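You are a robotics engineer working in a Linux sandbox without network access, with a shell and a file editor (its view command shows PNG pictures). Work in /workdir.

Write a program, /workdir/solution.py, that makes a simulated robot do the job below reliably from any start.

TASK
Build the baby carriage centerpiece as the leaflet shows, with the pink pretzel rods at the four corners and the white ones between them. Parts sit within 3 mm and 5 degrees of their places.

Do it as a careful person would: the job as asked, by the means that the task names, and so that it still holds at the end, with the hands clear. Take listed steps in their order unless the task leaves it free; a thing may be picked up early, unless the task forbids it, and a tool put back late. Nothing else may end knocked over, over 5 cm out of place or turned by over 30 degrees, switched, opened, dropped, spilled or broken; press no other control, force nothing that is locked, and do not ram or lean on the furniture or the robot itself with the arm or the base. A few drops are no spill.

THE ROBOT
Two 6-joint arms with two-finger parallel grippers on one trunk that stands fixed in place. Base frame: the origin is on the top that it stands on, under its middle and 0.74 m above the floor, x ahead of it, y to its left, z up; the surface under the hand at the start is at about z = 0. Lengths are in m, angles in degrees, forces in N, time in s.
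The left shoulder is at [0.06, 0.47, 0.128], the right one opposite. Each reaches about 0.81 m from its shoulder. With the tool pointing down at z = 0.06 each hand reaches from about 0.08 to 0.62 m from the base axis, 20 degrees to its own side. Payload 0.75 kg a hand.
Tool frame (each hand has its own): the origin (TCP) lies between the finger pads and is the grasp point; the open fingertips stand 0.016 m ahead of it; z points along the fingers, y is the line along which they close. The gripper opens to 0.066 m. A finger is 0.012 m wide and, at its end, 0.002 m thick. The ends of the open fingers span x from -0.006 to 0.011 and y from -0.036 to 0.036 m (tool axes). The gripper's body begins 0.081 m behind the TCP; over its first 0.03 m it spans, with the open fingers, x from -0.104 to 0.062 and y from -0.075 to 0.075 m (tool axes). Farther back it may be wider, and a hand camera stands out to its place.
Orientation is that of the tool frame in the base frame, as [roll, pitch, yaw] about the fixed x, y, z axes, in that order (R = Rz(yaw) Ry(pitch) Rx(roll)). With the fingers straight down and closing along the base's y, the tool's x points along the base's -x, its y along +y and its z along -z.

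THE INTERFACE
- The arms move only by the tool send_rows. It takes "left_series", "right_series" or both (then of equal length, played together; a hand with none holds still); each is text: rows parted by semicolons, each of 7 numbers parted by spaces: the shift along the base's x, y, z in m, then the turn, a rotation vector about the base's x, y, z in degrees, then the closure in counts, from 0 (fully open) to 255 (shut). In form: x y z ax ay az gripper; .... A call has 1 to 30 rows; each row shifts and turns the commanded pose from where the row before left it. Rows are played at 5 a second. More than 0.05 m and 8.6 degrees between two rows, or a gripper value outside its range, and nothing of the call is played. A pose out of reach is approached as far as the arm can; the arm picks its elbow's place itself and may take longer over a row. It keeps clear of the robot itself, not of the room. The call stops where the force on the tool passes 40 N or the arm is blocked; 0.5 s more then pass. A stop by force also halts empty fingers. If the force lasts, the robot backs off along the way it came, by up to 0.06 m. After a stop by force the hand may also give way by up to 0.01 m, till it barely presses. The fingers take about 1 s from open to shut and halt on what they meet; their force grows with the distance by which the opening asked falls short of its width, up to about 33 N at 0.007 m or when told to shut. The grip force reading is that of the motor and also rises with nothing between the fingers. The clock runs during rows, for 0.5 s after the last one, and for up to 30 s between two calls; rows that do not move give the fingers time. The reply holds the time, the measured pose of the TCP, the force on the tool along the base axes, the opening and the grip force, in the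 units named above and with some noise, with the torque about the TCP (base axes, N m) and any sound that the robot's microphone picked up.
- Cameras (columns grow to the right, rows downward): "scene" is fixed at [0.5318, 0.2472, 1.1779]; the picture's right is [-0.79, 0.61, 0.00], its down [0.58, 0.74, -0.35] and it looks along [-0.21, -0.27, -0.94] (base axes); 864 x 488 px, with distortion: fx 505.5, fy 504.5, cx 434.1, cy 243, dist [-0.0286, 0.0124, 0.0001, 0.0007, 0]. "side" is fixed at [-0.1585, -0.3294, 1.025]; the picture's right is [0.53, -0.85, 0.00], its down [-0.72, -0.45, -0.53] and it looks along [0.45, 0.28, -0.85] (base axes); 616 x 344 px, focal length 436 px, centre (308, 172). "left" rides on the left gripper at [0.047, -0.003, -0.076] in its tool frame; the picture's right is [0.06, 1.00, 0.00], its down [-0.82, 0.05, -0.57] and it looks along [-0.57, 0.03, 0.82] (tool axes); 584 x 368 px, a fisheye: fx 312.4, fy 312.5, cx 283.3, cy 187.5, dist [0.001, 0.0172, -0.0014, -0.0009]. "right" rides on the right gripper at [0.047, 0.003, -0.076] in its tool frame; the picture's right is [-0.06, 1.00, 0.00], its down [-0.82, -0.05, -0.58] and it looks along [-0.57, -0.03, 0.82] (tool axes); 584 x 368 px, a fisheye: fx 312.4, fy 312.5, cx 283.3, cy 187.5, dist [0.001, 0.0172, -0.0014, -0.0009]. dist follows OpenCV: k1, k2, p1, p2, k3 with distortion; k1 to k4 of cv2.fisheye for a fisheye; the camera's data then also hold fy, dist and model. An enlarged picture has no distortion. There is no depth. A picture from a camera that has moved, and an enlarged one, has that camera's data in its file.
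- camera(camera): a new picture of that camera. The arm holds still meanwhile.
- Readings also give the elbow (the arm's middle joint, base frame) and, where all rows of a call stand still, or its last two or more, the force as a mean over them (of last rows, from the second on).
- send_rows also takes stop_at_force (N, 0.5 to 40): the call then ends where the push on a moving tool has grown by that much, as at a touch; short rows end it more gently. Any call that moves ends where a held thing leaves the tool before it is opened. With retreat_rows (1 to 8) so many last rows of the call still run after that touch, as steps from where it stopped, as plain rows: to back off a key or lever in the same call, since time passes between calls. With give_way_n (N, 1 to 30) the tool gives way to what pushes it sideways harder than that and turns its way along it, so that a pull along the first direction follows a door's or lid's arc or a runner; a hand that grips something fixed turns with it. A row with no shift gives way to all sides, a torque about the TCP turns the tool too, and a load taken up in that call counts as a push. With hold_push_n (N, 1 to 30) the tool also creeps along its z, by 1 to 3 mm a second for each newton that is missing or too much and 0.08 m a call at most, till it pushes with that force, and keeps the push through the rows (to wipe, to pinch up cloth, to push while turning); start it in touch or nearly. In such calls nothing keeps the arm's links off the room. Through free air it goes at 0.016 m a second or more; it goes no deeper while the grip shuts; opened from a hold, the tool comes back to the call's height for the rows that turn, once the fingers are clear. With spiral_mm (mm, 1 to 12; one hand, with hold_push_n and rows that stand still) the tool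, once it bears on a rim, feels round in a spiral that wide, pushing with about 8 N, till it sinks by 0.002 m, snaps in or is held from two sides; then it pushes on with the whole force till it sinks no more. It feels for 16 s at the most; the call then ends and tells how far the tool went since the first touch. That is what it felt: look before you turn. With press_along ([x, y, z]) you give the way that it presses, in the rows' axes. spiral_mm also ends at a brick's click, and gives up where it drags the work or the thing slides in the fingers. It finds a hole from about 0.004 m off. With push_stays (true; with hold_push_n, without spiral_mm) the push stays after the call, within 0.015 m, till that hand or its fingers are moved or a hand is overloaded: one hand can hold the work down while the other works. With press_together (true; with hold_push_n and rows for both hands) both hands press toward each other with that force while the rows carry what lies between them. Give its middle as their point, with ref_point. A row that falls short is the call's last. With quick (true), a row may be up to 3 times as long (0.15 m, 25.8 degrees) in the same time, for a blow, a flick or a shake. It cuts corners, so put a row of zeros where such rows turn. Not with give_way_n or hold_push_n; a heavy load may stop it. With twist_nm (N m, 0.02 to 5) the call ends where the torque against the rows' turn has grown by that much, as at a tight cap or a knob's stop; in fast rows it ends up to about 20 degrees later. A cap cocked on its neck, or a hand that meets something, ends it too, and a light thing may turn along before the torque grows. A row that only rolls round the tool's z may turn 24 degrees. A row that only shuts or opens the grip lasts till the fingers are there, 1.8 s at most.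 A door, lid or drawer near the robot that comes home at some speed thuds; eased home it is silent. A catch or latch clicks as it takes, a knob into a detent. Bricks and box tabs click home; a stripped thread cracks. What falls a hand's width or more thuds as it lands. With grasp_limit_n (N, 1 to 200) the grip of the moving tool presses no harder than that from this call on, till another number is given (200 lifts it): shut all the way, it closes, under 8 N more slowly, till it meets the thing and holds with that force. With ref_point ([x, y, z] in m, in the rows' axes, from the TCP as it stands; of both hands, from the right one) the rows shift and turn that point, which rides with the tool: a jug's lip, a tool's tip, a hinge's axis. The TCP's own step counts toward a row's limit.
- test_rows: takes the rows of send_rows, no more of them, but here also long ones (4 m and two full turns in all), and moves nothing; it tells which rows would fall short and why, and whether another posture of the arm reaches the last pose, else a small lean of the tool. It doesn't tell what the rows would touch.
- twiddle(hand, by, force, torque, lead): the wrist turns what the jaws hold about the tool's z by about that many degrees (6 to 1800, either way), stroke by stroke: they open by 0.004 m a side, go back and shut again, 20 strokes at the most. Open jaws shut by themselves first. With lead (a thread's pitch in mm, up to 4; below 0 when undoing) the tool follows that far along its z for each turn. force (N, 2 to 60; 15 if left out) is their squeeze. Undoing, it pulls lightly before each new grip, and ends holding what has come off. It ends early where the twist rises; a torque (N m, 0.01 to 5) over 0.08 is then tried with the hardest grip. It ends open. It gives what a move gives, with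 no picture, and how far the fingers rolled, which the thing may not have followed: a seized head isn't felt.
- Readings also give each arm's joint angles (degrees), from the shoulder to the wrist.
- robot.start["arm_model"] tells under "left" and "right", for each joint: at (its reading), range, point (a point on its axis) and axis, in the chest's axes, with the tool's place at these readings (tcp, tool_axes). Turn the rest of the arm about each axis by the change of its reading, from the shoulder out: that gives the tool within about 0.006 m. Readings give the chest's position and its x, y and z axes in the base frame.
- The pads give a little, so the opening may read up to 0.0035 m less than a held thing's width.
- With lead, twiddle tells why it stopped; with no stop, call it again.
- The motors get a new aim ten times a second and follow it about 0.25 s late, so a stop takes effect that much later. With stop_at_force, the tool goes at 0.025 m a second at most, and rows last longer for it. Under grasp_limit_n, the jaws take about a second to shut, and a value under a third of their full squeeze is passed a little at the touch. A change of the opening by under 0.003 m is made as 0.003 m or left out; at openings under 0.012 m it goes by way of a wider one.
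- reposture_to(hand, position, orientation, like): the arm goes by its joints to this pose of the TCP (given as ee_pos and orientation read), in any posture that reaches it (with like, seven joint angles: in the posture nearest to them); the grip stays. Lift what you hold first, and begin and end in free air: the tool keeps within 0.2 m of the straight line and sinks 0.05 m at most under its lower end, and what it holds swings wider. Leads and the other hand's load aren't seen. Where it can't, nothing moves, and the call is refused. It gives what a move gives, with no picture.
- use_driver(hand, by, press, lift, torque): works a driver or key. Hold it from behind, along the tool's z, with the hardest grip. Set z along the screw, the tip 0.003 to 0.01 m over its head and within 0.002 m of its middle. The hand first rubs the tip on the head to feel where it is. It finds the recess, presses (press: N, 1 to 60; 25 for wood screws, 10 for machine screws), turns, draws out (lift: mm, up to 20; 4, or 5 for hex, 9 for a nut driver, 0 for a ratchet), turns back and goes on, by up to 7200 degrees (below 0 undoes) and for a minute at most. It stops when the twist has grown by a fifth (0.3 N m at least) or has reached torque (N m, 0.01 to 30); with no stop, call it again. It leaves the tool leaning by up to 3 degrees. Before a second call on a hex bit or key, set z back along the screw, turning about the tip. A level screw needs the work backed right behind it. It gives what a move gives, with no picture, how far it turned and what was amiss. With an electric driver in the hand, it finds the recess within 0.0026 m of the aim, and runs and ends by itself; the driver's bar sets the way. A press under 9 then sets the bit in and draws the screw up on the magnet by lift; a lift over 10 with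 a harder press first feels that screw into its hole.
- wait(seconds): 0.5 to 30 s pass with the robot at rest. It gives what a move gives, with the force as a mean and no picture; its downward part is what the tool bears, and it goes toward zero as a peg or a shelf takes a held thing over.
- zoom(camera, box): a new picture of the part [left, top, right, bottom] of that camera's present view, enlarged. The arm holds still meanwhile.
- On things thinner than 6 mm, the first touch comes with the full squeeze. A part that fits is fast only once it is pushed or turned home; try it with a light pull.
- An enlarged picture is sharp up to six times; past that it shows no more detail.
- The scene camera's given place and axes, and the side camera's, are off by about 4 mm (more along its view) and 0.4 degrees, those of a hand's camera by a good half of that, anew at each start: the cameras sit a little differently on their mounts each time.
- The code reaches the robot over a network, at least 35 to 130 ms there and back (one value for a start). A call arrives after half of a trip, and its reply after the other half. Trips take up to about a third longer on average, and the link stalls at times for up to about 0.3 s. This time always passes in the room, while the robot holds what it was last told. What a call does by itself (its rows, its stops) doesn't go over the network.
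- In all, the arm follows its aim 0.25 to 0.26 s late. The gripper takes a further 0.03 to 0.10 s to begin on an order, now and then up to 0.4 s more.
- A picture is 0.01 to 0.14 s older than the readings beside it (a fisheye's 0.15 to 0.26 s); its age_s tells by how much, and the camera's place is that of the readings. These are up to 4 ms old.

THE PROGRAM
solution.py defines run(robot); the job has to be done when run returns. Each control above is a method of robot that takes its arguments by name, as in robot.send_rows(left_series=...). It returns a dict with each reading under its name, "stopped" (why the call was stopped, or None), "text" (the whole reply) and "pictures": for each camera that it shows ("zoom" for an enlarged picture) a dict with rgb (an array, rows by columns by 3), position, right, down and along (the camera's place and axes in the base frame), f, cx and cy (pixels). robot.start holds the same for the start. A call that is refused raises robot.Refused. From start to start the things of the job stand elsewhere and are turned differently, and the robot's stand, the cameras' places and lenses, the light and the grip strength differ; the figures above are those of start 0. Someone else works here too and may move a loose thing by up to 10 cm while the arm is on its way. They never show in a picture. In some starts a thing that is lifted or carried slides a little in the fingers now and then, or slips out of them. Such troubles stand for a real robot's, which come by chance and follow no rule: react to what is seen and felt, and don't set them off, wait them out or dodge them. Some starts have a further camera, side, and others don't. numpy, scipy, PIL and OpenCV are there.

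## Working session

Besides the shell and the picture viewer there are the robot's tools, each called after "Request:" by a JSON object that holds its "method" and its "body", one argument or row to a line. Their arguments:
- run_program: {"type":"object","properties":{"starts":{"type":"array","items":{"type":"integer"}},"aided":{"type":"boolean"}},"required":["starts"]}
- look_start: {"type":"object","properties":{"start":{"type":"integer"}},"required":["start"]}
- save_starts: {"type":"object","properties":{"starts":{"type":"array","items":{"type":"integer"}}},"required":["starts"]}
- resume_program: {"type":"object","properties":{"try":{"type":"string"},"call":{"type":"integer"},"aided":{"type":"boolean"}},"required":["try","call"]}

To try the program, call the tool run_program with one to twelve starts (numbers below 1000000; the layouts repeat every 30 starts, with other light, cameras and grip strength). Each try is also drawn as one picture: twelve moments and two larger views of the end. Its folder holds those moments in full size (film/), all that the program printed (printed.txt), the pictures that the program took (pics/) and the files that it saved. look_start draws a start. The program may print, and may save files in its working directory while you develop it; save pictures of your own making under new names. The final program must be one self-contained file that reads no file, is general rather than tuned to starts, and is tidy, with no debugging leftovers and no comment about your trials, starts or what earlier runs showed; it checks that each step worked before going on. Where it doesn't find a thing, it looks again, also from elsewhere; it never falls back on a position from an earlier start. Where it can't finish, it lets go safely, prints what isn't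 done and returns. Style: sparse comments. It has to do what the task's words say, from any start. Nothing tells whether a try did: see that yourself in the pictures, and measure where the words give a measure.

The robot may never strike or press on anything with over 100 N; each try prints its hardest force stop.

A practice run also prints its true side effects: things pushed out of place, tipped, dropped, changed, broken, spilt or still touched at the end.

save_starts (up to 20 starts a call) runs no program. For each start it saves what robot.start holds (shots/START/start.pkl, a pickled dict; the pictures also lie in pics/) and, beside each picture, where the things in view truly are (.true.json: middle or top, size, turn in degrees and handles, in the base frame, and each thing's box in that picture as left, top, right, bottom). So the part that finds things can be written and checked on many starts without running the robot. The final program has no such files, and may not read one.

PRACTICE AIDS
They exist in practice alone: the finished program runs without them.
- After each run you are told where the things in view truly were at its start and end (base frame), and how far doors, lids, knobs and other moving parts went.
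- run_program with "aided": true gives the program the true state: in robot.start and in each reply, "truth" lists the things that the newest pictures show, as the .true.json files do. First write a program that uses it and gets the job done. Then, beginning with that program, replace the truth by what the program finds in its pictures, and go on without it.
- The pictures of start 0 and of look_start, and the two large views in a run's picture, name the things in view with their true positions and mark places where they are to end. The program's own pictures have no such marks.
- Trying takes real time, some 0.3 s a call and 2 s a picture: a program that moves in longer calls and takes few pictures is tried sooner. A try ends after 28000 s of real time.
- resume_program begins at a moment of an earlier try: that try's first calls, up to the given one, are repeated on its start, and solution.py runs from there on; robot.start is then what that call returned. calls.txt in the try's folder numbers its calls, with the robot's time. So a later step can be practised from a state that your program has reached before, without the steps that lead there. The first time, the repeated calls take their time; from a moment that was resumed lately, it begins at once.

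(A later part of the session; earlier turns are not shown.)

```bash
cd /workdir && sed -n 330,665p src/i_job.py; cat src/j_run.py
```

```text
        self.make_way(arm, T @ inv(thing.local))
        self.go(arm, shift(z=0.04) @ T @ inv(thing.local))
        self.slacken(thing)
        self.find(self.picture(arm.side), thing)
        arm.settle(shift(z=0.012) @ T @ inv(thing.local), 2 * MM)
        arm.glide(shift(z=-0.001) @ T @ inv(thing.local), step=0.004, free=False)
        thing.rest = thing.kind.rests[0]
        thing.reset(None, T, 0 * ON_TABLE)
        thing.loosen(0.3 * thing.play())
        self.let_go(arm, arm.width + 0.014, arm.T)

    def set_aside(self, arm):
        """Lays what a hand holds on a free spot: lying if the hand allows it, else as it hangs."""
        thing, room, hanging = arm.held, self.room(arm, alone=True), pose(R=arm.held.T[:3, :3])
        for rest in (thing.kind.rests[0], shift(z=-apply(hanging, thing.kind.points)[:, 2].min()) @ hanging):
            ways = [(stance(arm.side, [T @ inv(thing.local), shift(z=0.04) @ T @ inv(thing.local)], arm.width + 0.014, room), T)
                    for T in self.spots(thing, rest)]
            for _, T in cheapest(ways):
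                return self.lay_down(arm, T)

    def slacken(self, thing):
        """Allows for a held part's having slid in the fingers and pushed the carriage."""
        thing.loosen(0.08 * thing.play())
        self.chassis.loosen(spread(1, 1, 0, 0, 0, 0.5) * (4 if thing.kind is WHEEL else 0.1))

    def doubt(self, base, thing, points):
        cov = self.belief.doubt(base, thing)
        return max(np.sqrt(np.linalg.eigvalsh(moved_cov(cov, pose(-p))[:3, :3])[-1]) for p in points)

    def see_carriage(self, view, base):
        """Fits what a part's place is measured from; returns the best support."""
        if base.kind is CHASSIS and self.all_of(DECK)[0].home:
            return self.see(view, base, True) or 0
        return max([self.see(view, t) or 0 for t in dict.fromkeys((base.root, base))])

    def picture_of(self, plan, name, margin):
        """A picture of a held part at its seat, if this camera sees the part."""
        base, thing, own = plan.base, plan.thing, name == plan.arm.side
        points = self.in_sight(name, [base, thing] if own else [thing])
        if points is not None:
            mouths = apply(base.T @ pose(plan.seat.way * plan.seat.stroke) @ plan.placed, thing.kind.tips)
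            return self.picture(name, points, 0.008) if own else self.picture(name, np.r_[mouths, apply(thing.T, thing.kind.points)], margin)

    def watch(self, plan, sure, wide=False, pushed=0.0):
        """Looks at the held part and its seat, from both hands and then from elsewhere, until its tips are known so well."""
        def see_base(view):
            return (self.see(view, base.root, True) or 0) if wide else self.see_carriage(view, base)

        def known(within):
            return max(there) > 0 and max(held) > 0 and self.doubt(base, thing, thing.kind.tips) < within

        base, thing, observer, margin = plan.base, plan.thing, self.other(plan.arm), 0.06 if wide else 0.02
        views = [view for arm in (observer, plan.arm) if (view := self.picture_of(plan, arm.side, margin))]
        there, held = [0] + [see_base(view) for view in views], [0]
        if views:
            if max(there) < 0.55 and self.rethink(views, base.root, True):
                there.append(1)
            if pushed and thing.kind is not WHEEL:
                way = base.T[:3, :3] @ plan.seat.way
                self.rethink(views, thing, guesses=[pose(way * slid) @ thing.T for slid in np.arange(0.003, min(pushed, 0.024) + 0.003, 0.003)])
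            held += [support for view in views if (support := self.see(view, thing)) is not None]
            if min(held[1:], default=0) < 0.55 and (self.rethink(views, thing) or max(held) < 0.5 and self.slipped(views, thing)):
                held.append(1)
        for name in (*self.fixed, observer.side):
            if known(sure if name in self.fixed else max(2 * sure, 0.7 * MM)):
                break
            if name == observer.side and (not max(there) or len(plan.watched_from) > 4 or not self.post_observer(plan)):
                break
            if view := self.picture_of(plan, name, margin):
                there.append(see_base(view))
                held.append(self.find(view, thing) or 0)
        trace('watch', np.array(there[1:]), np.array(held[1:]), np.array(plan.misfit()) / MM, self.doubt(base, thing, thing.kind.tips) / MM,
              rotvec(inv(base.T) @ thing.T @ inv(plan.placed)) / DEG)
        if not max(there):
            raise Missing(base)
        if not max(held):
            raise Failed(f'the {thing.kind.name} is not seen in the fingers')

    def post_observer(self, plan):
        """Takes the other hand's camera to where it sees the part go in, each time to another place."""
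        def taste(out):
            return 0.8 * (1 - abs(out @ hover[:3, 1])) + 6 * sum(max(out @ u - 0.75, 0) for u in plan.watched_from[-2:])

        arm, observer, kind, stroke = plan.arm, self.other(plan.arm), plan.thing.kind, plan.seat.stroke
        hover = plan.goal(stroke + 0.016)
        poses = hover, plan.goal(0), plan.goal(0) @ BACK, shift(z=0.06) @ hover
        postures = [q for q in (ik(arm.side, T) for T in poses) if q is not None]
        if not postures:
            raise Failed(f'the seat is out of the {arm.side} arm\'s reach')
        balls = np.concatenate([arm_balls(arm.side, q, self.hand(arm)) for q in postures + [arm.joints]]) + (0, 0, 0, 0.01)
        rest = [t for t in self.things if t is not plan.thing]
        near_tips = kind.points[np.argsort(cdist(kind.points, kind.tips).min(1))[:8]]
        keys = np.r_[apply(plan.goal(stroke + 0.003) @ plan.thing.local, np.r_[kind.tips, kind.tips, near_tips]),
                     apply(plan.goal(0) @ plan.thing.local, (near_tips[::2] + 2 * kind.middle) / 3)]
        scenery = [(t.kind.shape, t.T) for t in rest] + self.masks(arm, postures[0])
        went = not observer.held and self.go_look(observer, keys, (0.2, 0.26, 0.32), 42 if plan.seat.way[2] else 25,
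                                                  Room([(t.kind, t.T) for t in rest], balls), scenery, taste)
        plan.watched_from.append(unit(observer.camera.T[:3, 3] - keys.mean(0)))
        self.make_way(arm, hover, 0.01)
        return went

    def engage(self, plan):
        """Pecks at the seat's mouth until the part's tips are seen to be in."""
        arm, stroke, way = plan.arm, plan.seat.stroke, plan.seat.way
        for _ in range(4):
            aside = np.cross(way, self.chance.normal(size=3)) * min(0.08 * plan.pecks, 0.6) * MM
            # A level axle finds the hole of a wheel that bears on its tip and sweeps down across it.
            level = EZ - way * way[2]
            above = aside + level * 2.5 * MM
            for _ in range(3):
                arm.settle(plan.goal(stroke + 0.003, above), 1.0 * MM)
                self.watch(plan, 0.35 * MM)
                if plan.misfit(above)[1] < 1.2 * MM:
                    break
            sweep = [plan.goal(stroke - 0.0015, above), plan.goal(stroke - 0.01, aside - level * 1.5 * MM)]
            arm.glide(*(sweep if level.any() else [plan.goal(stroke - 0.007, aside)]), step=0.003, free=False)
            self.slacken(plan.thing)
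            self.watch(plan, 0.5 * MM, pushed=0.009)
            trace('peck', plan.pecks, (plan.misfit()[0] - stroke) / MM)
            plan.pecks += 1
            if plan.misfit()[0] < stroke - 0.003:
                return True
        return False

    def push_home(self, plan):
        """Pushes an engaged part in; a long way is first tried for a short stretch."""
        for tolerance in mm(1.2, 1.2, 1.5, 2.5):
            before = plan.misfit()[0]
            aim = before - 0.012 if before > 0.045 else -0.0015
            plan.arm.glide(plan.goal(aim), step=0.004, free=False)
            self.slacken(plan.thing)
            self.watch(plan, 0.5 * MM, pushed=max(before - aim, 0.003))
            out, aside = plan.misfit()
            if out < tolerance and aside < 3 * MM:
                return True
            if out > plan.seat.stroke - (0.008 if aim > 0 else 0.003):
                break
        return False

    def put(self, plan, engaged=False):
        """Brings a held part home and lets go; engaged says that it is part of the way in already."""
        arm, thing, seat = plan.arm, plan.thing, plan.seat
        for attempt in range(4):
            try:
                self.post_observer(plan)
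                if engaged:
                    self.watch(plan, 0.4 * MM)
                else:
                    if not attempt:
                        self.balks.append((arm, seat, plan.base.T))
                        self.go(arm, plan.goal(seat.stroke + np.clip(seat.headroom, 0.016, 0.046)))
                        self.balks.pop()
                    expected = plan.goal(0)
                    self.slacken(thing)
                    self.watch(plan, 0.8 * MM, wide=True)
                    if differ(expected, plan.goal(0)):
                        raise Failed(f'the {thing.kind.name} or the carriage has shifted')
                    arm.settle(plan.goal(seat.stroke + 0.008), 1.5 * MM)
                    self.watch(plan, 0.3 * MM)
                if (engaged or self.engage(plan)) and self.push_home(plan):
                    return self.release(plan)
            except Dropped:
                raise
            except Failed:
                self.withdraw(plan)
                raise
            self.withdraw(plan)
            engaged = False
        raise Failed(f'the {thing.kind.name} does not go in')

    def withdraw(self, plan):
        out, aside = plan.misfit()
        left = plan.seat.stroke + 0.016 - out
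        if plan.arm.held and left > 0 and aside < 0.03:
            plan.arm.glide(pose(plan.base.T[:3, :3] @ plan.seat.way * left) @ plan.arm.T, step=0.004, free=False)

    def release(self, plan):
        thing, centred = plan.thing, plan.goal(max(plan.misfit()[0], 0))
        thing.reset(plan.base, plan.placed, spread(0.1, 0.1, 0.1, 0.1, 0.1, 0.1))
        thing.seat, thing.placed = plan.seat, plan.placed
        self.unchecked.insert(0, thing)
        if thing.kind is SIGN:
            # It stands on a narrow foot and tips over if the arm springs back against it.
            plan.arm.shut(1)
        self.let_go(plan.arm, plan.grasp.width + (0.02 if thing.kind is SIGN else 0.009), centred)
        self.chassis.loosen(spread(1, 1, 0, 0, 0, 0.5))

    def off_seat(self, thing):
        """How far and by what angle a part is off its place."""
        kind, T = thing.kind, inv(thing.placed) @ thing.local
        angle = np.linalg.norm(rotvec(T) if kind.spin is None else np.cross(T[:3, :3] @ kind.spin, kind.spin))
        d = apply(thing.local, kind.middle) - apply(thing.placed, kind.middle)
        return np.linalg.norm(d - thing.seat.way * min(d @ thing.seat.way, 0)), angle

    def inspect(self, thing):
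        """Measures where a released part sits; one that seems out of true is measured again from elsewhere."""
        base, share = thing.parent, (0.75, 0.75, 0.9, 0.9, 1, 1, 1.6)[min(thing.setbacks, 6)]
        thing.home, found = False, False
        for standing in (True, False):
            thing.reset(base, thing.local, thing.play())
            votes = 0
            for view in self.glances(thing, standing):
                support = self.find(view, thing) if self.see_carriage(view, base) else None
                votes += 0 if support is None else 1 if support else -1
                if votes < -2 or votes > 0 and self.doubt(base, thing, [thing.kind.middle]) < 0.5 * MM:
                    break
            found |= votes > 0
            distance, angle = self.off_seat(thing)
            trace('inspect', thing.kind.name, found, untwist(inv(thing.placed) @ thing.local) / np.r_[[MM] * 3, [DEG] * 3],
                  distance / MM, angle / DEG, 'doubt', self.doubt(base, thing, [thing.kind.middle]) / MM)
            if votes > 0 and distance < 3 * MM * share and angle < 5 * DEG * share:
                thing.home = True
                return
        if not found:
            raise Missing(thing)
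        thing.setbacks += 1

    def shove(self, arm, thing, grasp, track):
        """Slides the carriage over the table."""
        chassis = self.chassis
        self.park(self.other(arm))
        self.close_in(arm, thing, grasp)
        held, drift = inv(chassis.T) @ arm.T, chassis.T @ inv(track[0])
        path = [ik(arm.side, shift(z=0.001) @ blend(drift @ T, T, s) @ held) for T, s in zip(track, np.linspace(0, 1, len(track)))]
        if all(q is not None for q in path):
            arm.follow(path, free=False)
        T = arm.T @ inv(held)
        chassis.reset(None, flat(T[0, 3], T[1, 3], yaw_of(T)), spread(4, 4, 0.1, 0.05, 0.05, 4))
        self.unchecked = [t for t in self.all_of(DECK, WHEEL, thing.kind) if t.seat]
        self.let_go(arm, grasp.opening, arm.T)
        if not self.find(self.picture(arm.side), chassis, True):
            raise Missing(chassis)
        trace('shoved', untwist(inv(track[-1]) @ chassis.T) / np.r_[[MM] * 3, [DEG] * 3])

    def advance(self, steps, fresh):
        """Does the next thing for the first of these steps: moves the carriage, moves a part, or fits one.

        Returns whether there was anything to do.
        """
        kind, seats = steps[0]
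        things = self.loose(kind)
        picks = self.picks(things)
        if picks and (plan := self.touch_up(picks)):
            self.grip(plan.arm, plan.thing, plan.grasp)
            self.put(plan, engaged=True)
            return True
        plan = self.plan(picks, [things[0].seat] if things[0].seat else seats)
        cost = plan.cost if plan else np.inf
        if cost > 4 and kind in (HOOD, HANDLE) and isinstance(things[0].parent, Arm):
            return False
        if (fresh or cost > 4) and self.shoves < 12 and (shove := self.better_station(steps, cost > 4)):
            self.shoves += 1
            if not fresh:
                self.census()
            self.shove(*shove)
            return True
        for thing in [t for t in things if not t.parent and cost > 5 and t.setbacks < 4]:
            for total, arm, grasp, T in self.detour(thing, seats):
                trace('detour', kind.name, cost, total, T[:2, 3])
                if total + 1 < cost:
                    thing.setbacks += 1
                    self.take(arm, thing, grasp)
                    self.lay_down(arm, T)
                    return True
        if plan:
            trace('plan', kind.name, plan.arm.side, float(cost), plan.seat.T[:3, 3] / MM, 'tilt', float(np.arccos(-plan.grasp.T[2, 2]) / DEG))
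            if not plan.arm.held:
                self.take(plan.arm, plan.thing, plan.grasp)
            self.put(plan)
        return bool(plan)

    def work_on(self, steps, fresh):
        """Keeps to the leaflet's order, unless a part is hemmed in by those that come after it."""
        if fresh:
            self.census()
        if self.advance(steps, fresh):
            return
        thing = self.loose(steps[0][0])[0]
        if isinstance(thing.parent, Arm):
            return self.set_aside(thing.parent)
        if not thing.setbacks or not any(self.advance(steps[k:], False) for k in range(1, len(steps))):
            raise Stuck(thing)

    def recover(self, trouble):
        thing = trouble.thing
        thing.setbacks += 1
        if isinstance(trouble, Dropped):
            fell, (parent, local, thing.seat) = thing.T, thing.origin
            thing.parent.held = None
            thing.reset(parent, local, 0 * ON_TABLE)
            if parent and self.confirm(thing):
                return
            thing.reset(None, fell, ON_TABLE)
        self.refind(thing.root)
        if thing.parent and not self.confirm(thing):
            self.refind(thing)

    def open_steps(self):
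        """The leaflet's steps that are not done, grouped by what the arms can do without moving the carriage."""
        left = 1 if self.all_of(DECK)[0].local[0, 0] > 0 else -1
        stages = BODY_STEPS, [DECK_STEP], [WHEEL_STEPS[left]], [WHEEL_STEPS[-left], *TOP_STEPS]
        stages = [[(kind, self.free(seats)) for kind, seats in stage if self.free(seats)] for stage in stages]
        return [steps for steps in stages if steps]

    def build(self):
        for arm in self.arms.values():
            self.calibrate_mount(arm)
        self.survey()
        left, troubles, reviewed, trouble = np.inf, 0, False, None
        for _ in range(90):
            try:
                if isinstance(trouble, (Missing, Dropped)):
                    self.recover(trouble)
                trouble = None
                if not self.all_of(PINK_ROD):
                    self.sort_rods()
                while self.unchecked:
                    if self.unchecked[0].seat:
                        self.inspect(self.unchecked[0])
                    self.unchecked.pop(0)
                if stages := self.open_steps():
                    count = sum(map(len, stages))
                    fresh, left, reviewed = count < left, min(left, count), False
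                    held = [arm.held.kind for arm in self.arms.values() if arm.held]
                    begun = [steps[k:] for steps in stages for k, (kind, _) in enumerate(steps) if kind in held]
                    self.work_on((begun or stages)[0], fresh)
                elif reviewed:
                    return
                else:
                    self.unchecked, reviewed = self.all_of(WHEEL, HOOD, HANDLE, WHITE_ROD, PINK_ROD, SIGN), True
            except Failed as error:
                trace('TROUBLE', str(error))
                trouble, troubles = error, troubles + (6 if isinstance(error, Stuck) else 1)
                if troubles > 24:
                    raise
        raise Failed('the parts do not stay in place')


def run(robot):
    builder = Builder(robot)
    try:
        builder.build()
    except (Failed, robot.Refused) as error:
        print(f'Stopped: {error}.')
    for arm in builder.arms.values():
        with suppress(Failed, robot.Refused):
            if arm.held:
                builder.set_aside(arm)
    with suppress(Failed, robot.Refused):
        builder.park_both()
    left = [f'{kind.name} ({len(seats)})' for steps in builder.open_steps() for kind, seats in steps]
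    print('Not in place: ' + ', '.join(left) + '.' if left else 'The carriage is built.')
```

```bash
cd /workdir && cat src/c_parts.py
```

```text
# ---------------------------------------------------------------- the parts

def mm(*values):
    return np.array(values, float) * MM


SIDES = (1, -1)
QUADRANTS = [(a, b) for a in SIDES for b in SIDES]
UPRIGHT = turn(EX, np.pi / 2)
PAD, EYE = mm(3, 0, 8), mm(47, 0, -76)
OPEN = 0.0659


class Kind:
    """A kind of thing: its looks, collision boxes (mm), grasps, symmetries, poses at rest and the grip that it bears (N).

    Spare grasps are for when it lies or stands in an awkward way.
    """

    def __init__(self, name, shape, boxes, grasps=(), turns=(), rests=(np.eye(4),), spin=None, tips=((0, 0, 0),),
                 squeeze=200, spare=(), grid=0.02):
        self.name, self.shape, self.grasps, self.rests, self.spin = name, shape, list(grasps), rests, spin
        self.tips, self.squeeze, self.spare = mm(*tips), squeeze, list(spare)
        self.turns = [np.eye(4), *turns]
        self.boxes = np.sort(np.array(boxes, float).reshape(-1, 3, 2), 2) * MM
        grids = [np.meshgrid(*[np.linspace(a, b, int((b - a) / grid) + 2) for a, b in box]) for box in self.boxes]
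        self.points = np.concatenate([np.stack(g, -1).reshape(-1, 3) for g in grids])
        self.middle = (self.points.min(0) + self.points.max(0)) / 2
        self.from_above = sorted((g for g in self.grasps + self.spare if (rests[0] @ g.T)[2, 2] < -0.5
                                  and abs((rests[0] @ g.T)[2, 1]) < 0.1), key=lambda g: g.cost)[:24]

    def at_rest(self, T):
        return any(T is rest for rest in self.rests)


class Grasp:
    """A tool pose in a part's frame, the width that the fingers meet and how much it is disliked."""

    def __init__(self, T, width, cost, play=0.015):
        self.T, self.width, self.cost = T, width, cost
        self.opening = min(width + play, OPEN)


def pinches(point, closing, along, width, tilts, cost=0.0, best=0, depth=8, play=15):
    """Grasps that close along one axis, the tool leaning about it; the tips go depth mm beyond the point."""
    return [Grasp(tool_pose(mm(*point), rot(np.multiply(closing, t * DEG)) @ along, np.multiply(closing, s))
                  @ pose(-mm(3.5, 0, 16 - depth)), width * MM, cost + ((abs(t) - best) / 45) ** 2, play * MM)
            for t in tilts for s in SIDES]


def leanings(*angles):
    return sorted({s * a for a in angles for s in SIDES})


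def around(axis, step):
    return [turn(axis, a * DEG) for a in range(step, 360, step)]


def peg(shape, foot, tip, r, chamfer):
    foot, tip = mm(*foot), mm(*tip)
    neck = tip - unit(tip - foot) * chamfer * MM
    shape.tube(foot, neck, r * MM, DOWEL).tube(neck, tip, r * MM, DOWEL, rings=(0, 1), r_end=(r - chamfer) * MM)


def slotted_block(shape, x, low, top):
    shape.box(mm(x - 11, x + 11), mm(-9, 9), mm(low, top), DOWEL)
    shape.box(mm(x - 4.5, x + 4.5), mm(-2.5, 2.5), mm(top - 0.1, top + 0.02), DARK)


def chassis_kind():
    s = Shape().box(mm(-95, 95), mm(-48, 48), mm(37, 45), WOOD).box(mm(-82, 82), mm(-40, 40), mm(0, 37), WOOD)
    boxes, grasps = [(-95, 95, -48, 48, 37, 45), (-82, 82, -40, 40, 0, 37)], []
    post = mm((77, 30), (83.5, 30), (83.5, 35), (88.5, 35), (88.5, 30), (95, 30), (95, 48), (77, 48), (77, 41.5),
              (82, 41.5), (82, 36.5), (77, 36.5))
    for a, b in QUADRANTS:
        for x0, x1, y0, y1 in mm((77, 95, 41.5, 48), (82, 95, 36.5, 41.5), (77, 95, 35, 36.5), (77, 83.5, 30, 35),
                                 (88.5, 95, 30, 35)):
            s.box((a * x0, a * x1), (b * y0, b * y1), mm(45, 100), WOOD, weight=0)
        for u, v in zip(post * (a, b), np.roll(post * (a, b), -1, 0)):
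            s.lines += [(np.r_[u, 0.1], np.r_[v, 0.1], 1), (np.r_[u, 0.045], np.r_[u, 0.1], 1)]
        peg(s, (a * 89, b * 42, 100), (a * 89, b * 42, 112), 3.5, 1.3)
        s.tube(mm(a * 56, b * 40, 30), mm(a * 56, b * 50, 30), 0.009, DOWEL)
        peg(s, (a * 56, b * 50, 30), (a * 56, b * 72, 30), 4, 1.1)
        boxes += [(a * 77, a * 95, b * 30, b * 48, 45, 100), (a * 85.5, a * 92.5, b * 38.5, b * 45.5, 100, 112),
                  (a * 52, a * 60, b * 40, b * 72, 26, 34)]
        for closing in (EX, EY):
            grasps += pinches((a * 86, b * 39, 91), closing, -EZ, 18, leanings(0, 20, 40), depth=14)
    return Kind('chassis', s, boxes, grasps, around(EZ, 180))


ROD_HOLES = [(x, y) for x in (-18, 20, 58) for y in (-34, 0, 34) if (x, y) != (20, 0)]


def deck_kind():
    s = Shape().box(mm(-100, 100), mm(-52, 52), mm(0, 26), WHITE)
    for a, b in QUADRANTS:
        s.hole(mm(a * 89, b * 42, 26), EZ, 0.004)
    for b in SIDES:
        s.hole(mm(89, b * 20, 26), EZ, 0.00375)
    for x, y in ROD_HOLES:
        s.hole(mm(x, y, 26), EZ, 0.0065)
    for x in (-80, -52):
        peg(s, (x, 0, 26), (x, 0, 37.5), 4, 1.2)
    slotted_block(s, 20, 26, 52)
    grasps = (pinches((20, 0, 43), EX, -EZ, 22, leanings(0, 15, 30, 45), depth=12)
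              + pinches((20, 0, 43), EY, -EZ, 18, leanings(0, 15, 30, 45), cost=0.6, depth=12))
    return Kind('deck', s, [(-100, 100, -52, 52, 0, 26), (9, 31, -9, 9, 26, 52), (-84, -48, -4, 4, 26, 38)], grasps,
                tips=[(a * 89, b * 42, 0) for a, b in QUADRANTS])


def panel_kind(name, half):
    s = Shape().box(mm(-half, half), mm(-2.1, 2.1), mm(0, 54), PINK)
    grasps = pinches((0, 0, 46), EY, -EZ, 4, leanings(0, 15, 30, 45), depth=16)
    return Kind(name, s, [(-half, half, -2, 2, 0, 54)], grasps, around(EZ, 180),
                [shift(z=0.002) @ UPRIGHT], tips=[(a * half, 0, 0) for a in SIDES])


def wheel_kind():
    s = Shape().tube(mm(0, -5, 0), mm(0, 5, 0), 0.0275, TEAL, rings=(0.5, 0.5))
    for b in SIDES:
        s.tube(mm(0, b * 5, 0), mm(0, b * 5.96, 0), 0.0275, TEAL, rings=(0, 1), r_end=0.02655)
        s.tube(mm(0, b * 5, 0), mm(0, b * 5.98, 0), 0.0215, COATING, rings=(0, 1))
        s.tube(mm(0, b * 5, 0), mm(0, b * 6, 0), 0.0099, DOWEL, rings=(0, 1))
        s.hole(mm(0, b * 6, 0), EY, 0.0055, 0.7)
    spins = [np.eye(4)] + around(EY, 30)
    grasps = [g for S in spins for g in pinches((0, 0, 0), S[:3, 0], -S[:3, 2], 55, leanings(35, 45, 55), best=42, depth=7)]
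    spare = [g for S in spins for g in pinches((0, 0, 0), S[:3, 0], -S[:3, 2], 55, leanings(58, 75), cost=1, best=58, depth=2)]
    return Kind('wheel', s, [(-27.5, 27.5, -6, 6, -15, 15), (-15, 15, -6, 6, -27.5, 27.5), (-23, 23, -6, 6, -23, 23)],
                grasps, spins[1:] + [turn(EZ, np.pi) @ S for S in spins], [shift(z=0.006) @ UPRIGHT], EY, spare=spare)


def hood_kind():
    s = Shape()

    def arc(r, a):
        return np.c_[0.03 - r * np.sin(a), r * np.cos(a)]

    for y in (mm(-28.7, -24.9), mm(24.9, 28.7)):
        s.prism(np.r_[mm((30, 0)), arc(0.0599, np.linspace(0, np.pi / 2, 9))], *y, PINK, UPRIGHT, creases=False)
        s.lines += [(mm(30, v, 0), mm(30, v, 60), 1) for v in y / MM]
    a = np.linspace(0, 82, 6) * DEG
    for i in range(5):
        s.prism(np.r_[arc(0.06, a[i:i + 2]), arc(0.056, a[i:i + 2][::-1])], -0.0249, 0.0249, PINK if i % 2 else WHITE, UPRIGHT)
    s.box(mm(-30, 30), mm(-24.9, 24.9), mm(0, 8.1), PINK).hole(mm(16, 0, 8.1), EZ, 0.005)
    grasps = pinches((7, 0, 26), EY, -EZ, 58, leanings(0, 15, 30, 45))
    spare = [g for point, depth in (((7, 0, 26), 8), ((14, 0, 44), 6), ((-12, 0, 16), 6))
             for g in pinches(point, EY, -EZ, 58, leanings(0, 15, 30, 45, 60, 75, 90), cost=1, depth=depth)]
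    return Kind('hood', s, [(-30, 30, -29, 29, 0, 35), (-18, 30, -29, 29, 35, 60)], grasps, tips=[(-12, 0, 0), (16, 0, 0)],
                rests=[np.eye(4), shift(z=0.03) @ turn(EY, np.pi / 2)], spare=spare)


def handle_kind():
    grip = np.array([22.3, 0, 70.5])
    s = Shape().tube(mm(*grip) - mm(0, 26.7, 0), mm(*grip) + mm(0, 26.7, 0), 0.008, TEAL)
    for y in (-20, 20):
        s.tube(mm(0, y, 0), mm(0, y, 1.2), 0.00225, DOWEL, rings=(1, 0), r_end=0.00345)
        s.tube(mm(0, y, 1.2), mm(0, y, 42.2), 0.00345, DOWEL, rings=(0, 0))
        s.tube(mm(0, y, 42.2), mm(grip[0], y, grip[2]), 0.00345, DOWEL, rings=(0, 0))
    grasps = pinches(grip, EY, -EZ, 54, leanings(0, 15, 28, 40, 52, 68) + [-85, -100], depth=4)
    for R in (rot(EY * -a * DEG) for a in (45, 68, 93, 115)):
        grasps += pinches(grip, R[:, 0], -R[:, 2], 16, leanings(0, 20, 40), cost=3, depth=3)
    for y in (-20, 20):
        grasps += pinches((0, y, 36), EY, -EZ, 7, (-40, -54, -68, -85, -100), cost=2, depth=5)
    spare, knee = [], np.array([0, 0, 42.2])
    for point, axis in (((0, 0, 22), EZ), ((0, 0, 35), EZ), (0.65 * knee + 0.35 * grip, unit(grip - knee))):
        for y, roll in ((y, roll) for y in (-20, 20) for roll in leanings(0, 12, 24, 36, 48)):
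            closing = rot(axis * roll * DEG) @ EY
            spare += pinches(np.add(point, (0, y, 0)), closing, np.cross(closing, axis), 7, leanings(0, 12, 24, 36, 48, 60),
                             cost=3 + (roll / 45) ** 2, depth=4, play=10)
    boxes = [(-4, 4, b * 16, b * 24, 0, 46) for b in SIDES] + [(0, 20, b * 16, b * 24, 44, 64) for b in SIDES]
    # It lies on its grip and its feet, or the feet are propped up on something.
    rests = [shift(z=0.008 - apply(R, mm(*grip))[2]) @ R for R in (turn(EY, a * DEG) for a in (68.5, 92))]
    return Kind('handle', s, boxes + [(15, 30, -27, 27, 63, 78)], grasps, rests=rests, tips=[(0, -20, 0), (0, 20, 0)], spare=spare)


def rod_kind(name, paint):
    r, low, top = 0.0074, 0.0483, 0.1232
    s = Shape().tube(mm(0, 0, 0), (0, 0, low), 0.0056, CRUST, rings=(1, 0)).tube((0, 0, low), (0, 0, top), r, COATING, rings=(0, 0))
    for z, a, coat, ring in ((low, np.linspace(0, -0.71, 3), COATING, 3), (top, np.linspace(0, 1.45, 5), paint, 1)):
        for u, v in zip(a, a[1:]):
            s.tube((0, 0, z + r * np.sin(u)), (0, 0, z + r * np.sin(v)), r * np.cos(u), coat, rings=(0, ring), r_end=r * np.cos(v))
    closings = [(np.cos(a), np.sin(a), 0) for a in np.arange(0, 180, 15) * DEG]
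    grasps = [g for c in closings for g in pinches((0, 0, 118), c, -EZ, 15, leanings(0, 15, 30, 45), best=8, depth=10)]
    spare = [g for c in closings for g in pinches((0, 0, 116), c, -EZ, 15, leanings(52, 64, 77, 90), 2, best=50, depth=3, play=9)]
    for g in grasps:
        end_on = unit(apply(g.T, EYE))[2] > np.cos(10 * DEG)
        g.cost = 3 * g.cost + 1.5 * end_on
    return Kind(name, s, [(-7.2, 7.2, -7.2, 7.2, 0, 131)], grasps, around(EZ, 15), [shift(z=r) @ turn(EY, np.pi / 2)], EZ,
                squeeze=5, spare=spare)


def sign_kind():
    s = Shape().box(mm(-4, 4), mm(-2, 2), mm(0, 125), WOOD)
    t = np.linspace(0, np.pi, 21)
    half = np.c_[16 * np.sin(t) ** 3, 13 * np.cos(t) - 5 * np.cos(2 * t) - 2 * np.cos(3 * t) - np.cos(4 * t)]
    half = half * 0.0018125 + (0, 0.1484)
    for a in SIDES:
        rim = half * (a, 1)
        for piece in (rim[2:15], np.r_[rim[[2, 14, 16]], [(0, rim[16, 1]), (0, rim[2, 1])]], rim[[16, 18, 2]]):
            piece = piece[ConvexHull(piece).vertices]
            s.prism(piece, -0.0035, 0.0035, PINK, UPRIGHT, weight=0)
        s.lines += [((u[0], y, u[1]), (v[0], y, v[1]), 1) for u, v in zip(rim[2:18], rim[3:]) for y in (-0.0035, 0.0035)]
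    grasps = pinches((0, 0, 149), EY, -EZ, 7, leanings(0, 15, 30, 45, 60, 75), best=20, depth=16)
    return Kind('sign', s, [(-4, 4, -2, 2, 0, 125), (-29, 29, -3.5, 3.5, 125, 170)], grasps, around(EZ, 180),
                [shift(z=0.002) @ turn(EX, 89.3 * DEG)], squeeze=10,
                spare=pinches((0, 0, 156), EX, -EZ, 58, leanings(62, 75, 90), best=50, depth=0))


def rod_rack_kind():
    s = Shape().box(mm(-56, 116), mm(-122.5, 29.5), mm(0, 26), BOARD)
    slotted_block(s, 0, 26, 52)
    for y in (22, -18):
        s.hole(mm(70.5, y, 26), EZ, 0.00375)
    return Kind('rod rack', s, [(-56, 116, -122.5, 29.5, 0, 26), (-11, 11, -9, 9, 26, 52)])


def leaflet_kind():
    s = Shape().prism(mm((0, 0), (148, 0), (148, 257)), -0.21, 0.21, WHITE, UPRIGHT)
    return Kind('leaflet', s, [(x, 152, -212, 212, 0, (x + 20) * 1.74) for x in range(-2, 130, 16)])


def kitchen_kind(counter, wall):
    """The counter to the right and the wall to the left, given where each may begin (mm)."""
    s = Shape().box(mm(330, 900), mm(-1100, -573), mm(146, 182), COATING, weight=0)
    s.box(mm(-100, 750), mm(-598, 598), mm(-30, 0), BOARD, weight=0)
    s.lines += [(mm(x, y, z), mm(720, y, z), 1) for x, y, z in ((-50, -598, 0), (-50, 598, 0), (330, -573, 182), (330, -573, 146))]
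    return Kind('kitchen', s, [(210, 1200, -900, counter, 0, 190), (190, 1200, -900, counter - 35, 0, 225), (-600, 1200, wall, 900, 0, 1500)],
                grid=1)


CHASSIS, DECK, WHEEL, HOOD, HANDLE, SIGN = chassis_kind(), deck_kind(), wheel_kind(), hood_kind(), handle_kind(), sign_kind()
LONG_PANEL, END_PANEL = panel_kind('long panel', 81.5), panel_kind('end panel', 34.5)
WHITE_ROD, PINK_ROD = rod_kind('white rod', WHITE), rod_kind('pink rod', PINK)
ROD_RACK, LEAFLET = rod_rack_kind(), leaflet_kind()
KITCHEN, UNSEEN_KITCHEN = kitchen_kind(-570, 592), kitchen_kind(-515, 572)
FIXTURES = LEAFLET, KITCHEN, UNSEEN_KITCHEN
PANEL_RACK = Kind('panel rack', Shape().box(mm(-100, 100), mm(-193, 50.5), mm(0, 19.5), BOARD), [(-100, 100, -193, 51, 0, 20)])

STOCK = {
    PANEL_RACK: [(LONG_PANEL, pose(mm(0, y, 8))) for y in (-26, 26)] + [(END_PANEL, pose(mm(x, -78, 8))) for x in (-50, 50)]
    + [(WHEEL, pose(mm(x, y, 35.3))) for y in (-173, -128) for x in (-45, 45)],
    ROD_RACK: [(SIGN, pose(mm(0, 0, 28)))] + [(WHITE_ROD, pose(mm(x, y, 8))) for y in (-54.5, -98.5) for x in (-30, 10, 50, 90)],
}


class Seat:
    """A part's place on the chassis or the deck: how far it slides in, from how far out it has to come (mm), and which way."""

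    def __init__(self, base, T, stroke, headroom=0, way=EZ):
        self.base, self.T, self.stroke, self.headroom, self.way = base, T, stroke * MM, headroom * MM, way


def rod_seats(corner):
    return [Seat(DECK, pose(mm(x, y, 6)), 20, 60) for x, y in ROD_HOLES if (x != 20 and y != 0) == corner]


BODY_STEPS = [(LONG_PANEL, [Seat(CHASSIS, pose(mm(0, b * 39, 45)), 55) for b in SIDES]),
              (END_PANEL, [Seat(CHASSIS, flat(a * 0.086, 0, np.pi / 2, 0.045), 55) for a in SIDES])]
DECK_STEP = DECK, [Seat(CHASSIS, pose(mm(0, 0, 100)), 12)]
WHEEL_STEPS = {b: (WHEEL, [Seat(CHASSIS, pose(mm(a * 56, b * 56, 30)), 22, way=b * EY) for a in SIDES]) for b in SIDES}
TOP_STEPS = [(HOOD, [Seat(DECK, pose(mm(-68, 0, 26)), 11.5, 46)]),
             (HANDLE, [Seat(DECK, pose(mm(89, 0, 5)), 21)]),
             (WHITE_ROD, rod_seats(False)),
             (PINK_ROD, rod_seats(True)),
             (SIGN, [Seat(DECK, pose(mm(20, 0, 26)), 26, 105)])]


# ---------------------------------------------------------------- the robot's body

def finger_ring(b, width, z, pad=0.0):
    s = (0.0155 - z) / 0.041
    x0, x1, y0, y1 = mm(-1.1, 8.9, -0.1, 1.3) + s * mm(-14.8, 7.9, 4.1, 18.9) + pad * np.array([-1, 1, -0.3, 1])
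    return np.array([(x, b * (width / 2 + y), z + pad) for x, y in ((x0, y0), (x1, y0), (x1, y1), (x0, y1))])


def finger_outline(width):
    s = Shape()
    for b in SIDES:
        tip, root = finger_ring(b, width, 0.0155), finger_ring(b, width, -0.0255)
        s.frustum(tip, root, FINGER, 0)
        s.lines += [(tip[0], tip[1], 1), (tip[1], tip[2], 1), (tip[0], root[0], 1), (tip[2], root[2], 1)]
    return s


def hand_mask(width):
    """The gripper as something that hides the view."""
    s = Shape()
    for b in SIDES:
        middle = finger_ring(b, width, -0.0255, 0.0008)
        y0, y1 = b * (width / 2 + 0.007), b * (width / 2 + 0.034)
        s.frustum(finger_ring(b, width, 0.0155, 0.0008), middle, ROBOT, 0)
        s.frustum(middle, np.array([(-0.03, y0, -0.062), (0.031, y0, -0.062), (0.031, y1, -0.062), (-0.03, y1, -0.062)]), ROBOT, 0)
        s.box(mm(-24, 24), (y0, y1), mm(-85, -62), ROBOT, weight=0)
    s.box(mm(-42, 27), mm(-77, 77), mm(-132, -80), ROBOT, weight=0)
    s.box(mm(-106, -40), mm(-23, 23), mm(-150, -78), ROBOT, weight=0)
    s.box(mm(25, 64), mm(-14, 14), mm(-125, -84), ROBOT, weight=0)
    return s.tube(mm(0, 0, -225), mm(0, 0, -130), 0.042, ROBOT, weight=0)


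BODY = mm(*[(x, y, -104, 27) for x in (-17, 4) for y in (-54, -27, 0, 27, 54)], (50, 0, -80, 17), (42, 0, -104, 22),
          (-55, 0, -122, 28), (-78, 0, -103, 31), (-72, 0, -130, 28), (0, 0, -145, 42), (0, 0, -175, 42), (0, 0, -205, 45))


def hand_balls(width):
    """Balls (x, y, z, radius) that cover the fingers, and after them the gripper's body."""
    balls = []
    for z, x0, x1, y, r in mm((14, 0, 8, 1.2, 1.5), (9, -1.5, 8, 2.6, 2.3), (2, -3, 8.5, 4.6, 3.6), (-7, -4.5, 8.5, 7, 5.3),
                              (-18, -6.5, 8.5, 10, 7.5), (-32, -10, 11, 14, 10), (-48, -15, 17, 18, 13), (-65, -15, 17, 20, 14)):
        balls += [(x, b * (width / 2 + y), z, r) for x in np.linspace(x0, x1, 3) for b in SIDES]
    return np.r_[balls, BODY]
```

```bash
cd /workdir && cat src/f_arm.py; cat tmp/devhead.py; cat tmp/x_job.py; cat build.sh
```

```text
# ---------------------------------------------------------------- the arms

def read_pose(reply, side):
    return pose(reply[side + '_ee_pos'], Rotation.from_euler('xyz', reply[side + '_orientation'], degrees=True).as_matrix())


def read_joints(reply, side):
    """Joint angles from the joint and the pose readings together, which is finer than either."""
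    q = np.array(reply[side + '_joint angles'])[[0, 1, 3, 4, 5, 6]] * DEG * SPIN[side]
    T, F = read_pose(reply, side), fk(side, q)
    weight = np.r_[[1 / 5e-5] * 3, [1 / (0.05 * DEG)] * 9]
    miss = np.r_[T[:3, 3] - F[:3, 3], rotvec(T[:3, :3] @ F[:3, :3].T), np.zeros(6)]
    return q + np.linalg.lstsq(np.r_[jacobian(side, q), np.eye(6)] * weight[:, None], miss * weight, rcond=None)[0]


def loads(side, q):
    """Rough gravity torques on the joints, in N m."""
    frames = chain(side, q)
    places = np.array([f[:3, 3] for f in frames])
    axes = np.array([f[:3, k] for f, k in zip(frames, (2, 1, 1, 2, 1, 2))])
    masses = [(1, 8.0, 0.3 * places[1] + 0.7 * places[2]), (2, 7.0, (places[2] + places[4]) / 2),
              (4, 7.0, 0.55 * places[4] + 0.45 * places[6])]
    return np.array([sum(w * axes[j] @ np.cross(c - places[j], -EZ) for last, w, c in masses if j <= last) for j in range(6)])


def friction(side, q):
    """Middle and half width of the band in which each joint may rest off its aim."""
    g = loads(side, q)
    middle = np.array([0, 0.2, 0, 0, 0, 0]) + np.array([0, 0.19, 0.12, 0.46, 0.46, 0]) * g
    half = np.array([0.14, 0.47, 0.48, 0.16, 0.22, 0.13]) + np.array([0, 0.09, 0, 0, 0, 0]) * np.abs(g)
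    return middle * DEG, half * DEG


class Arm(Frame):
    """An arm. Its state is the offset of the true joint angles from those read; its frame is the true tool frame."""

    def __init__(self, robot, belief, side):
        self.robot, self.side, self.parent, self.belief = robot, side, None, belief
        self.at = belief.grow(self, np.diag((np.array([1, 1.2, 1.2, 2.2, 2.5, 2.2]) * DEG) ** 2))
        self.offset, self.q, self.held, self.closure = np.zeros(6), read_joints(robot.start, side), None, 0
        self.width = self.hold = robot.start[side + '_gripper_width']
        self.limit = 200
        self.mount = inv(fk(side, self.q)) @ View(robot.start['pictures'][side]).T
        self.camera = Frame(belief, self, self.mount, spread(2, 2, 2.5, 0.25, 0.25, 0.25))
        self.command, self.aim, self.astray = None, None, True
        self.trim, self.trim_cov = np.zeros((6, 2)), np.tile(np.diag([0.08, 0.05]) ** 2 * DEG ** 2, (6, 1, 1))

    @property
    def joints(self):
        return self.q + self.offset

    @property
    def T(self):
        return fk(self.side, self.joints)

    def sensitivity(self):
        J = jacobian(self.side, self.joints)
        S = np.zeros((6, len(self.belief.P)))
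        S[:, self.at] = np.r_[J[:3] + np.cross(self.T[:3, 3], J[3:].T).T, J[3:]]
        return S

    def correct(self, step):
        self.offset = self.offset + step

    def note(self, q):
        travel = np.abs(q - self.q)
        share = np.minimum((travel + 0.2 * travel.max()) / 0.5, 1)
        self.loosen(np.diag((0.3 * DEG * share) ** 2 + (0.03 * DEG) ** 2 * np.minimum(travel / (0.3 * DEG), 1)))
        self.q = q

    def read(self, reply):
        self.note(read_joints(reply, self.side))
        self.width = reply[self.side + '_gripper_width']

    def band(self, q):
        middle, half = friction(self.side, q)
        return middle + self.trim[:, 0], np.maximum(half + self.trim[:, 1], 0.4 * half)

    def learn(self, lag, moved, way):
        """Updates each joint's band from how far it stayed off its aim after a move in free air."""
        middle, half = self.band(self.q)
        sweep = min(np.abs(moved[:3]).max() / 0.3, 1)
        self.trim_cov += np.diag([0.004 + 0.035 * sweep, 0.002 + 0.015 * sweep]) ** 2 * DEG ** 2
        miss = np.clip(lag - middle + way * half, -0.5 * DEG, 0.5 * DEG)
        for j in np.flatnonzero(way * (sweep < 0.15)):
            h, P = np.array([1, -way[j]]), self.trim_cov[j]
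            gain = P @ h / (h @ P @ h + (0.14 * DEG) ** 2)
            self.trim[j] += gain * miss[j]
            P -= np.outer(gain, h @ P)

    def resync(self):
        """Gives the arm an absolute aim; rows only ever add to it."""
        self.astray = False
        T = fk(self.side, self.q - self.band(self.q)[0])
        angles = np.round(Rotation.from_matrix(T[:3, :3]).as_euler('xyz', degrees=True), 1)
        self.command = pose(np.round(T[:3, 3], 4), Rotation.from_euler('xyz', angles, degrees=True).as_matrix())
        like = np.insert(self.q * SPIN[self.side], 2, 0) / DEG
        try:
            self.read(self.robot.reposture_to(hand=self.side, position=self.command[:3, 3].tolist(), orientation=angles.tolist(),
                                              like=like.round(1).tolist()))
        except self.robot.Refused:
            self.command = fk(self.side, self.q)
        self.aim = ik(self.side, self.command, self.q)

    def rows_to(self, aim):
        aim = np.clip(aim, Q_LOW + 1.5 * DEG, Q_HIGH - 1.5 * DEG)
        goal, rows = fk(self.side, aim), []
        distance, angle = gap(self.command, goal)
        for left in range(int(max(distance / 0.048, angle / (8.3 * DEG))) + 1, 0, -1):
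            T = blend(self.command, goal, 1 / left)
            step = np.round(T[:3, 3] - self.command[:3, 3], 4)
            spin = np.round(rotvec(T[:3, :3] @ self.command[:3, :3].T) / DEG, 1)
            self.command = pose(self.command[:3, 3] + step, rot(spin * DEG) @ self.command[:3, :3])
            rows.append(' '.join([f'{v:.4f}' for v in step] + [f'{v:.1f}' for v in spin] + [str(self.closure)]))
        self.aim = ik(self.side, self.command, aim)
        return rows

    def send(self, rows, **options):
        for i in range(0, len(rows), 30):
            with suppress(self.robot.Refused):
                reply = self.robot.send_rows(**{self.side + '_series': ';'.join(rows[i:i + 30])}, **options)
                self.read(reply)
                if not reply['stopped'] and 'out of reach' not in reply['text']:
                    continue
            self.astray = True
            return

    def still(self, count):
        return [f'0 0 0 0 0 0 {self.closure}'] * count

    def follow(self, path, free=True):
        """Moves through postures, leading each joint by its friction; returns whether it was stopped or fell short."""
        if self.astray:
            self.resync()
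        before, rows = self.q, []
        path = np.r_[[self.q], np.array(path) - self.offset]
        steps = np.diff(path, axis=0)
        ways = np.sign(steps) * (np.abs(steps).sum(0) > 0.02 * DEG)
        for q, way in zip(path, np.r_[ways[:1], ways]):
            middle, half = self.band(q)
            rows += self.rows_to(q - middle + way * half)
        lead = self.aim
        self.send(rows + self.still(2) + self.rows_to(path[-1] - middle))
        self.astray |= free and gap(fk(self.side, self.q), fk(self.side, path[-1]))[0] > 0.025
        trace('log', 'move', self.side, before, path[-1], self.q, lead, ways[-1], self.trim.copy(), free, len(rows), bool(self.held))
        if free and not self.astray:
            self.learn(self.q - lead, self.q - before, ways[-1])
        if self.held and (self.astray or self.width < self.hold - 1.5 * MM) and self.shut(self.limit) < 1.2 * MM:
            raise Dropped(self.held)
        return self.astray

    def glide(self, *goals, step=0.012, free=True):
        """Moves along straight lines through some tool poses."""
        path = [self.joints]
        for goal in goals:
            line = tool_line(self.side, path[-1], goal, step)
            if line is None:
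                raise Failed(f'a pose is out of the {self.side} arm\'s reach')
            path += line
        return self.follow(path[1:], free)

    def settle(self, goal, near):
        for _ in range(2):
            distance, angle = gap(self.T, goal)
            if distance + 0.03 * angle < near or self.glide(goal):
                break
        if gap(self.T, goal)[0] > near + 5 * MM:
            raise Failed(f'the {self.side} arm is held up')

    def set_opening(self, width):
        self.closure = int(np.clip(round(255 * (1 - width / OPEN)), 0, 255))

    def open(self, width):
        self.set_opening(width)
        self.send(self.still(2))

    def shut(self, limit):
        self.closure, self.limit = 255, limit
        for _ in range(8):
            before = self.width
            self.send(self.still(3), grasp_limit_n=limit)
            if abs(self.width - before) < 0.5 * MM:
                break
        self.hold = self.width
        return self.width


# ================= development only
import pickle, time, os
LOG = []; OUT = open('trace.txt', 'w', buffering=1)
class Spy:
    def __init__(s, robot): s.robot, s.start, s.Refused, s.n, s.clock = robot, robot.start, robot.Refused, 0, 0
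    def __getattr__(s, name):
        def call(**kw):
            s.n += 1
            r = getattr(s.robot, name)(**kw)
            s.clock = r.get('clock', s.clock)
            LOG.append(('call', s.n, name, kw, {k: v for k, v in r.items() if k != 'pictures'}))
            if r.get('stopped'): print(s.n, 'STOPPED', r['stopped'][:90], file=OUT)
            return r
        return call
SPY = [None]; WORLD = [None]
def trace(what, *a):
    n = SPY[0].n
    if what in ('fit', 'locate'):
        view, thing, fit, shape, others, blur = a
        w = WORLD[0]
        LOG.append((what, n, dict(cam=view.name, camT=view.T.copy(), kind=getattr(thing, 'kind', thing).name, idx=w.things.index(thing) if what == 'fit' else -1,
            prior=thing.T.copy() if what == 'fit' else None, T=fit.T, support=fit.support, count=fit.count, blur=blur, info=getattr(fit, 'info', None), pull=getattr(fit, 'pull', None),
            things=[(t.kind.name, t.T.astype(np.float32)) for t in w.things],
            arms={k: (x.q.copy(), x.offset.copy(), x.width, x.camera.local.copy()) for k, x in w.arms.items()})))
    elif what == 'log':
        LOG.append((a[0], n, a[1:]))
    else:
        with np.printoptions(precision=2, suppress=True, linewidth=200):
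            print(n, f'{SPY[0].clock:.0f}s', what, *[round(x, 2) if isinstance(x, float) else x for x in a], file=OUT)
_init = World.__init__
def _init2(self, robot):
    WORLD[0] = self; _init(self, robot)
World.__init__ = _init2
_read = Arm.read
def _read2(self, reply):
    before = self.q.copy(); _read(self, reply)
    LOG.append(('arm', SPY[0].n, self.side, before, self.q.copy(), None if self.aim is None else self.aim.copy(), self.held.kind.name if self.held else None))
Arm.read = _read2
main = run
def run(robot):
    SPY[0] = Spy(robot); t0 = time.time()
    try: main(SPY[0])
    finally:
        pickle.dump(LOG, open('log.pkl', 'wb')); print(f'real {time.time()-t0:.0f}s cpu {time.process_time():.0f}s calls {SPY[0].n}')
#!/bin/bash
# ./build.sh [experiment file]: dev build; ./build.sh final: clean build
cd /workdir
if [ "$1" = final ]; then python3 finalize.py; else cat src/*.py tmp/devhead.py $1 > solution.py; fi
python3 -c "import ast;ast.parse(open('/workdir/solution.py').read())" && wc -l solution.py
```

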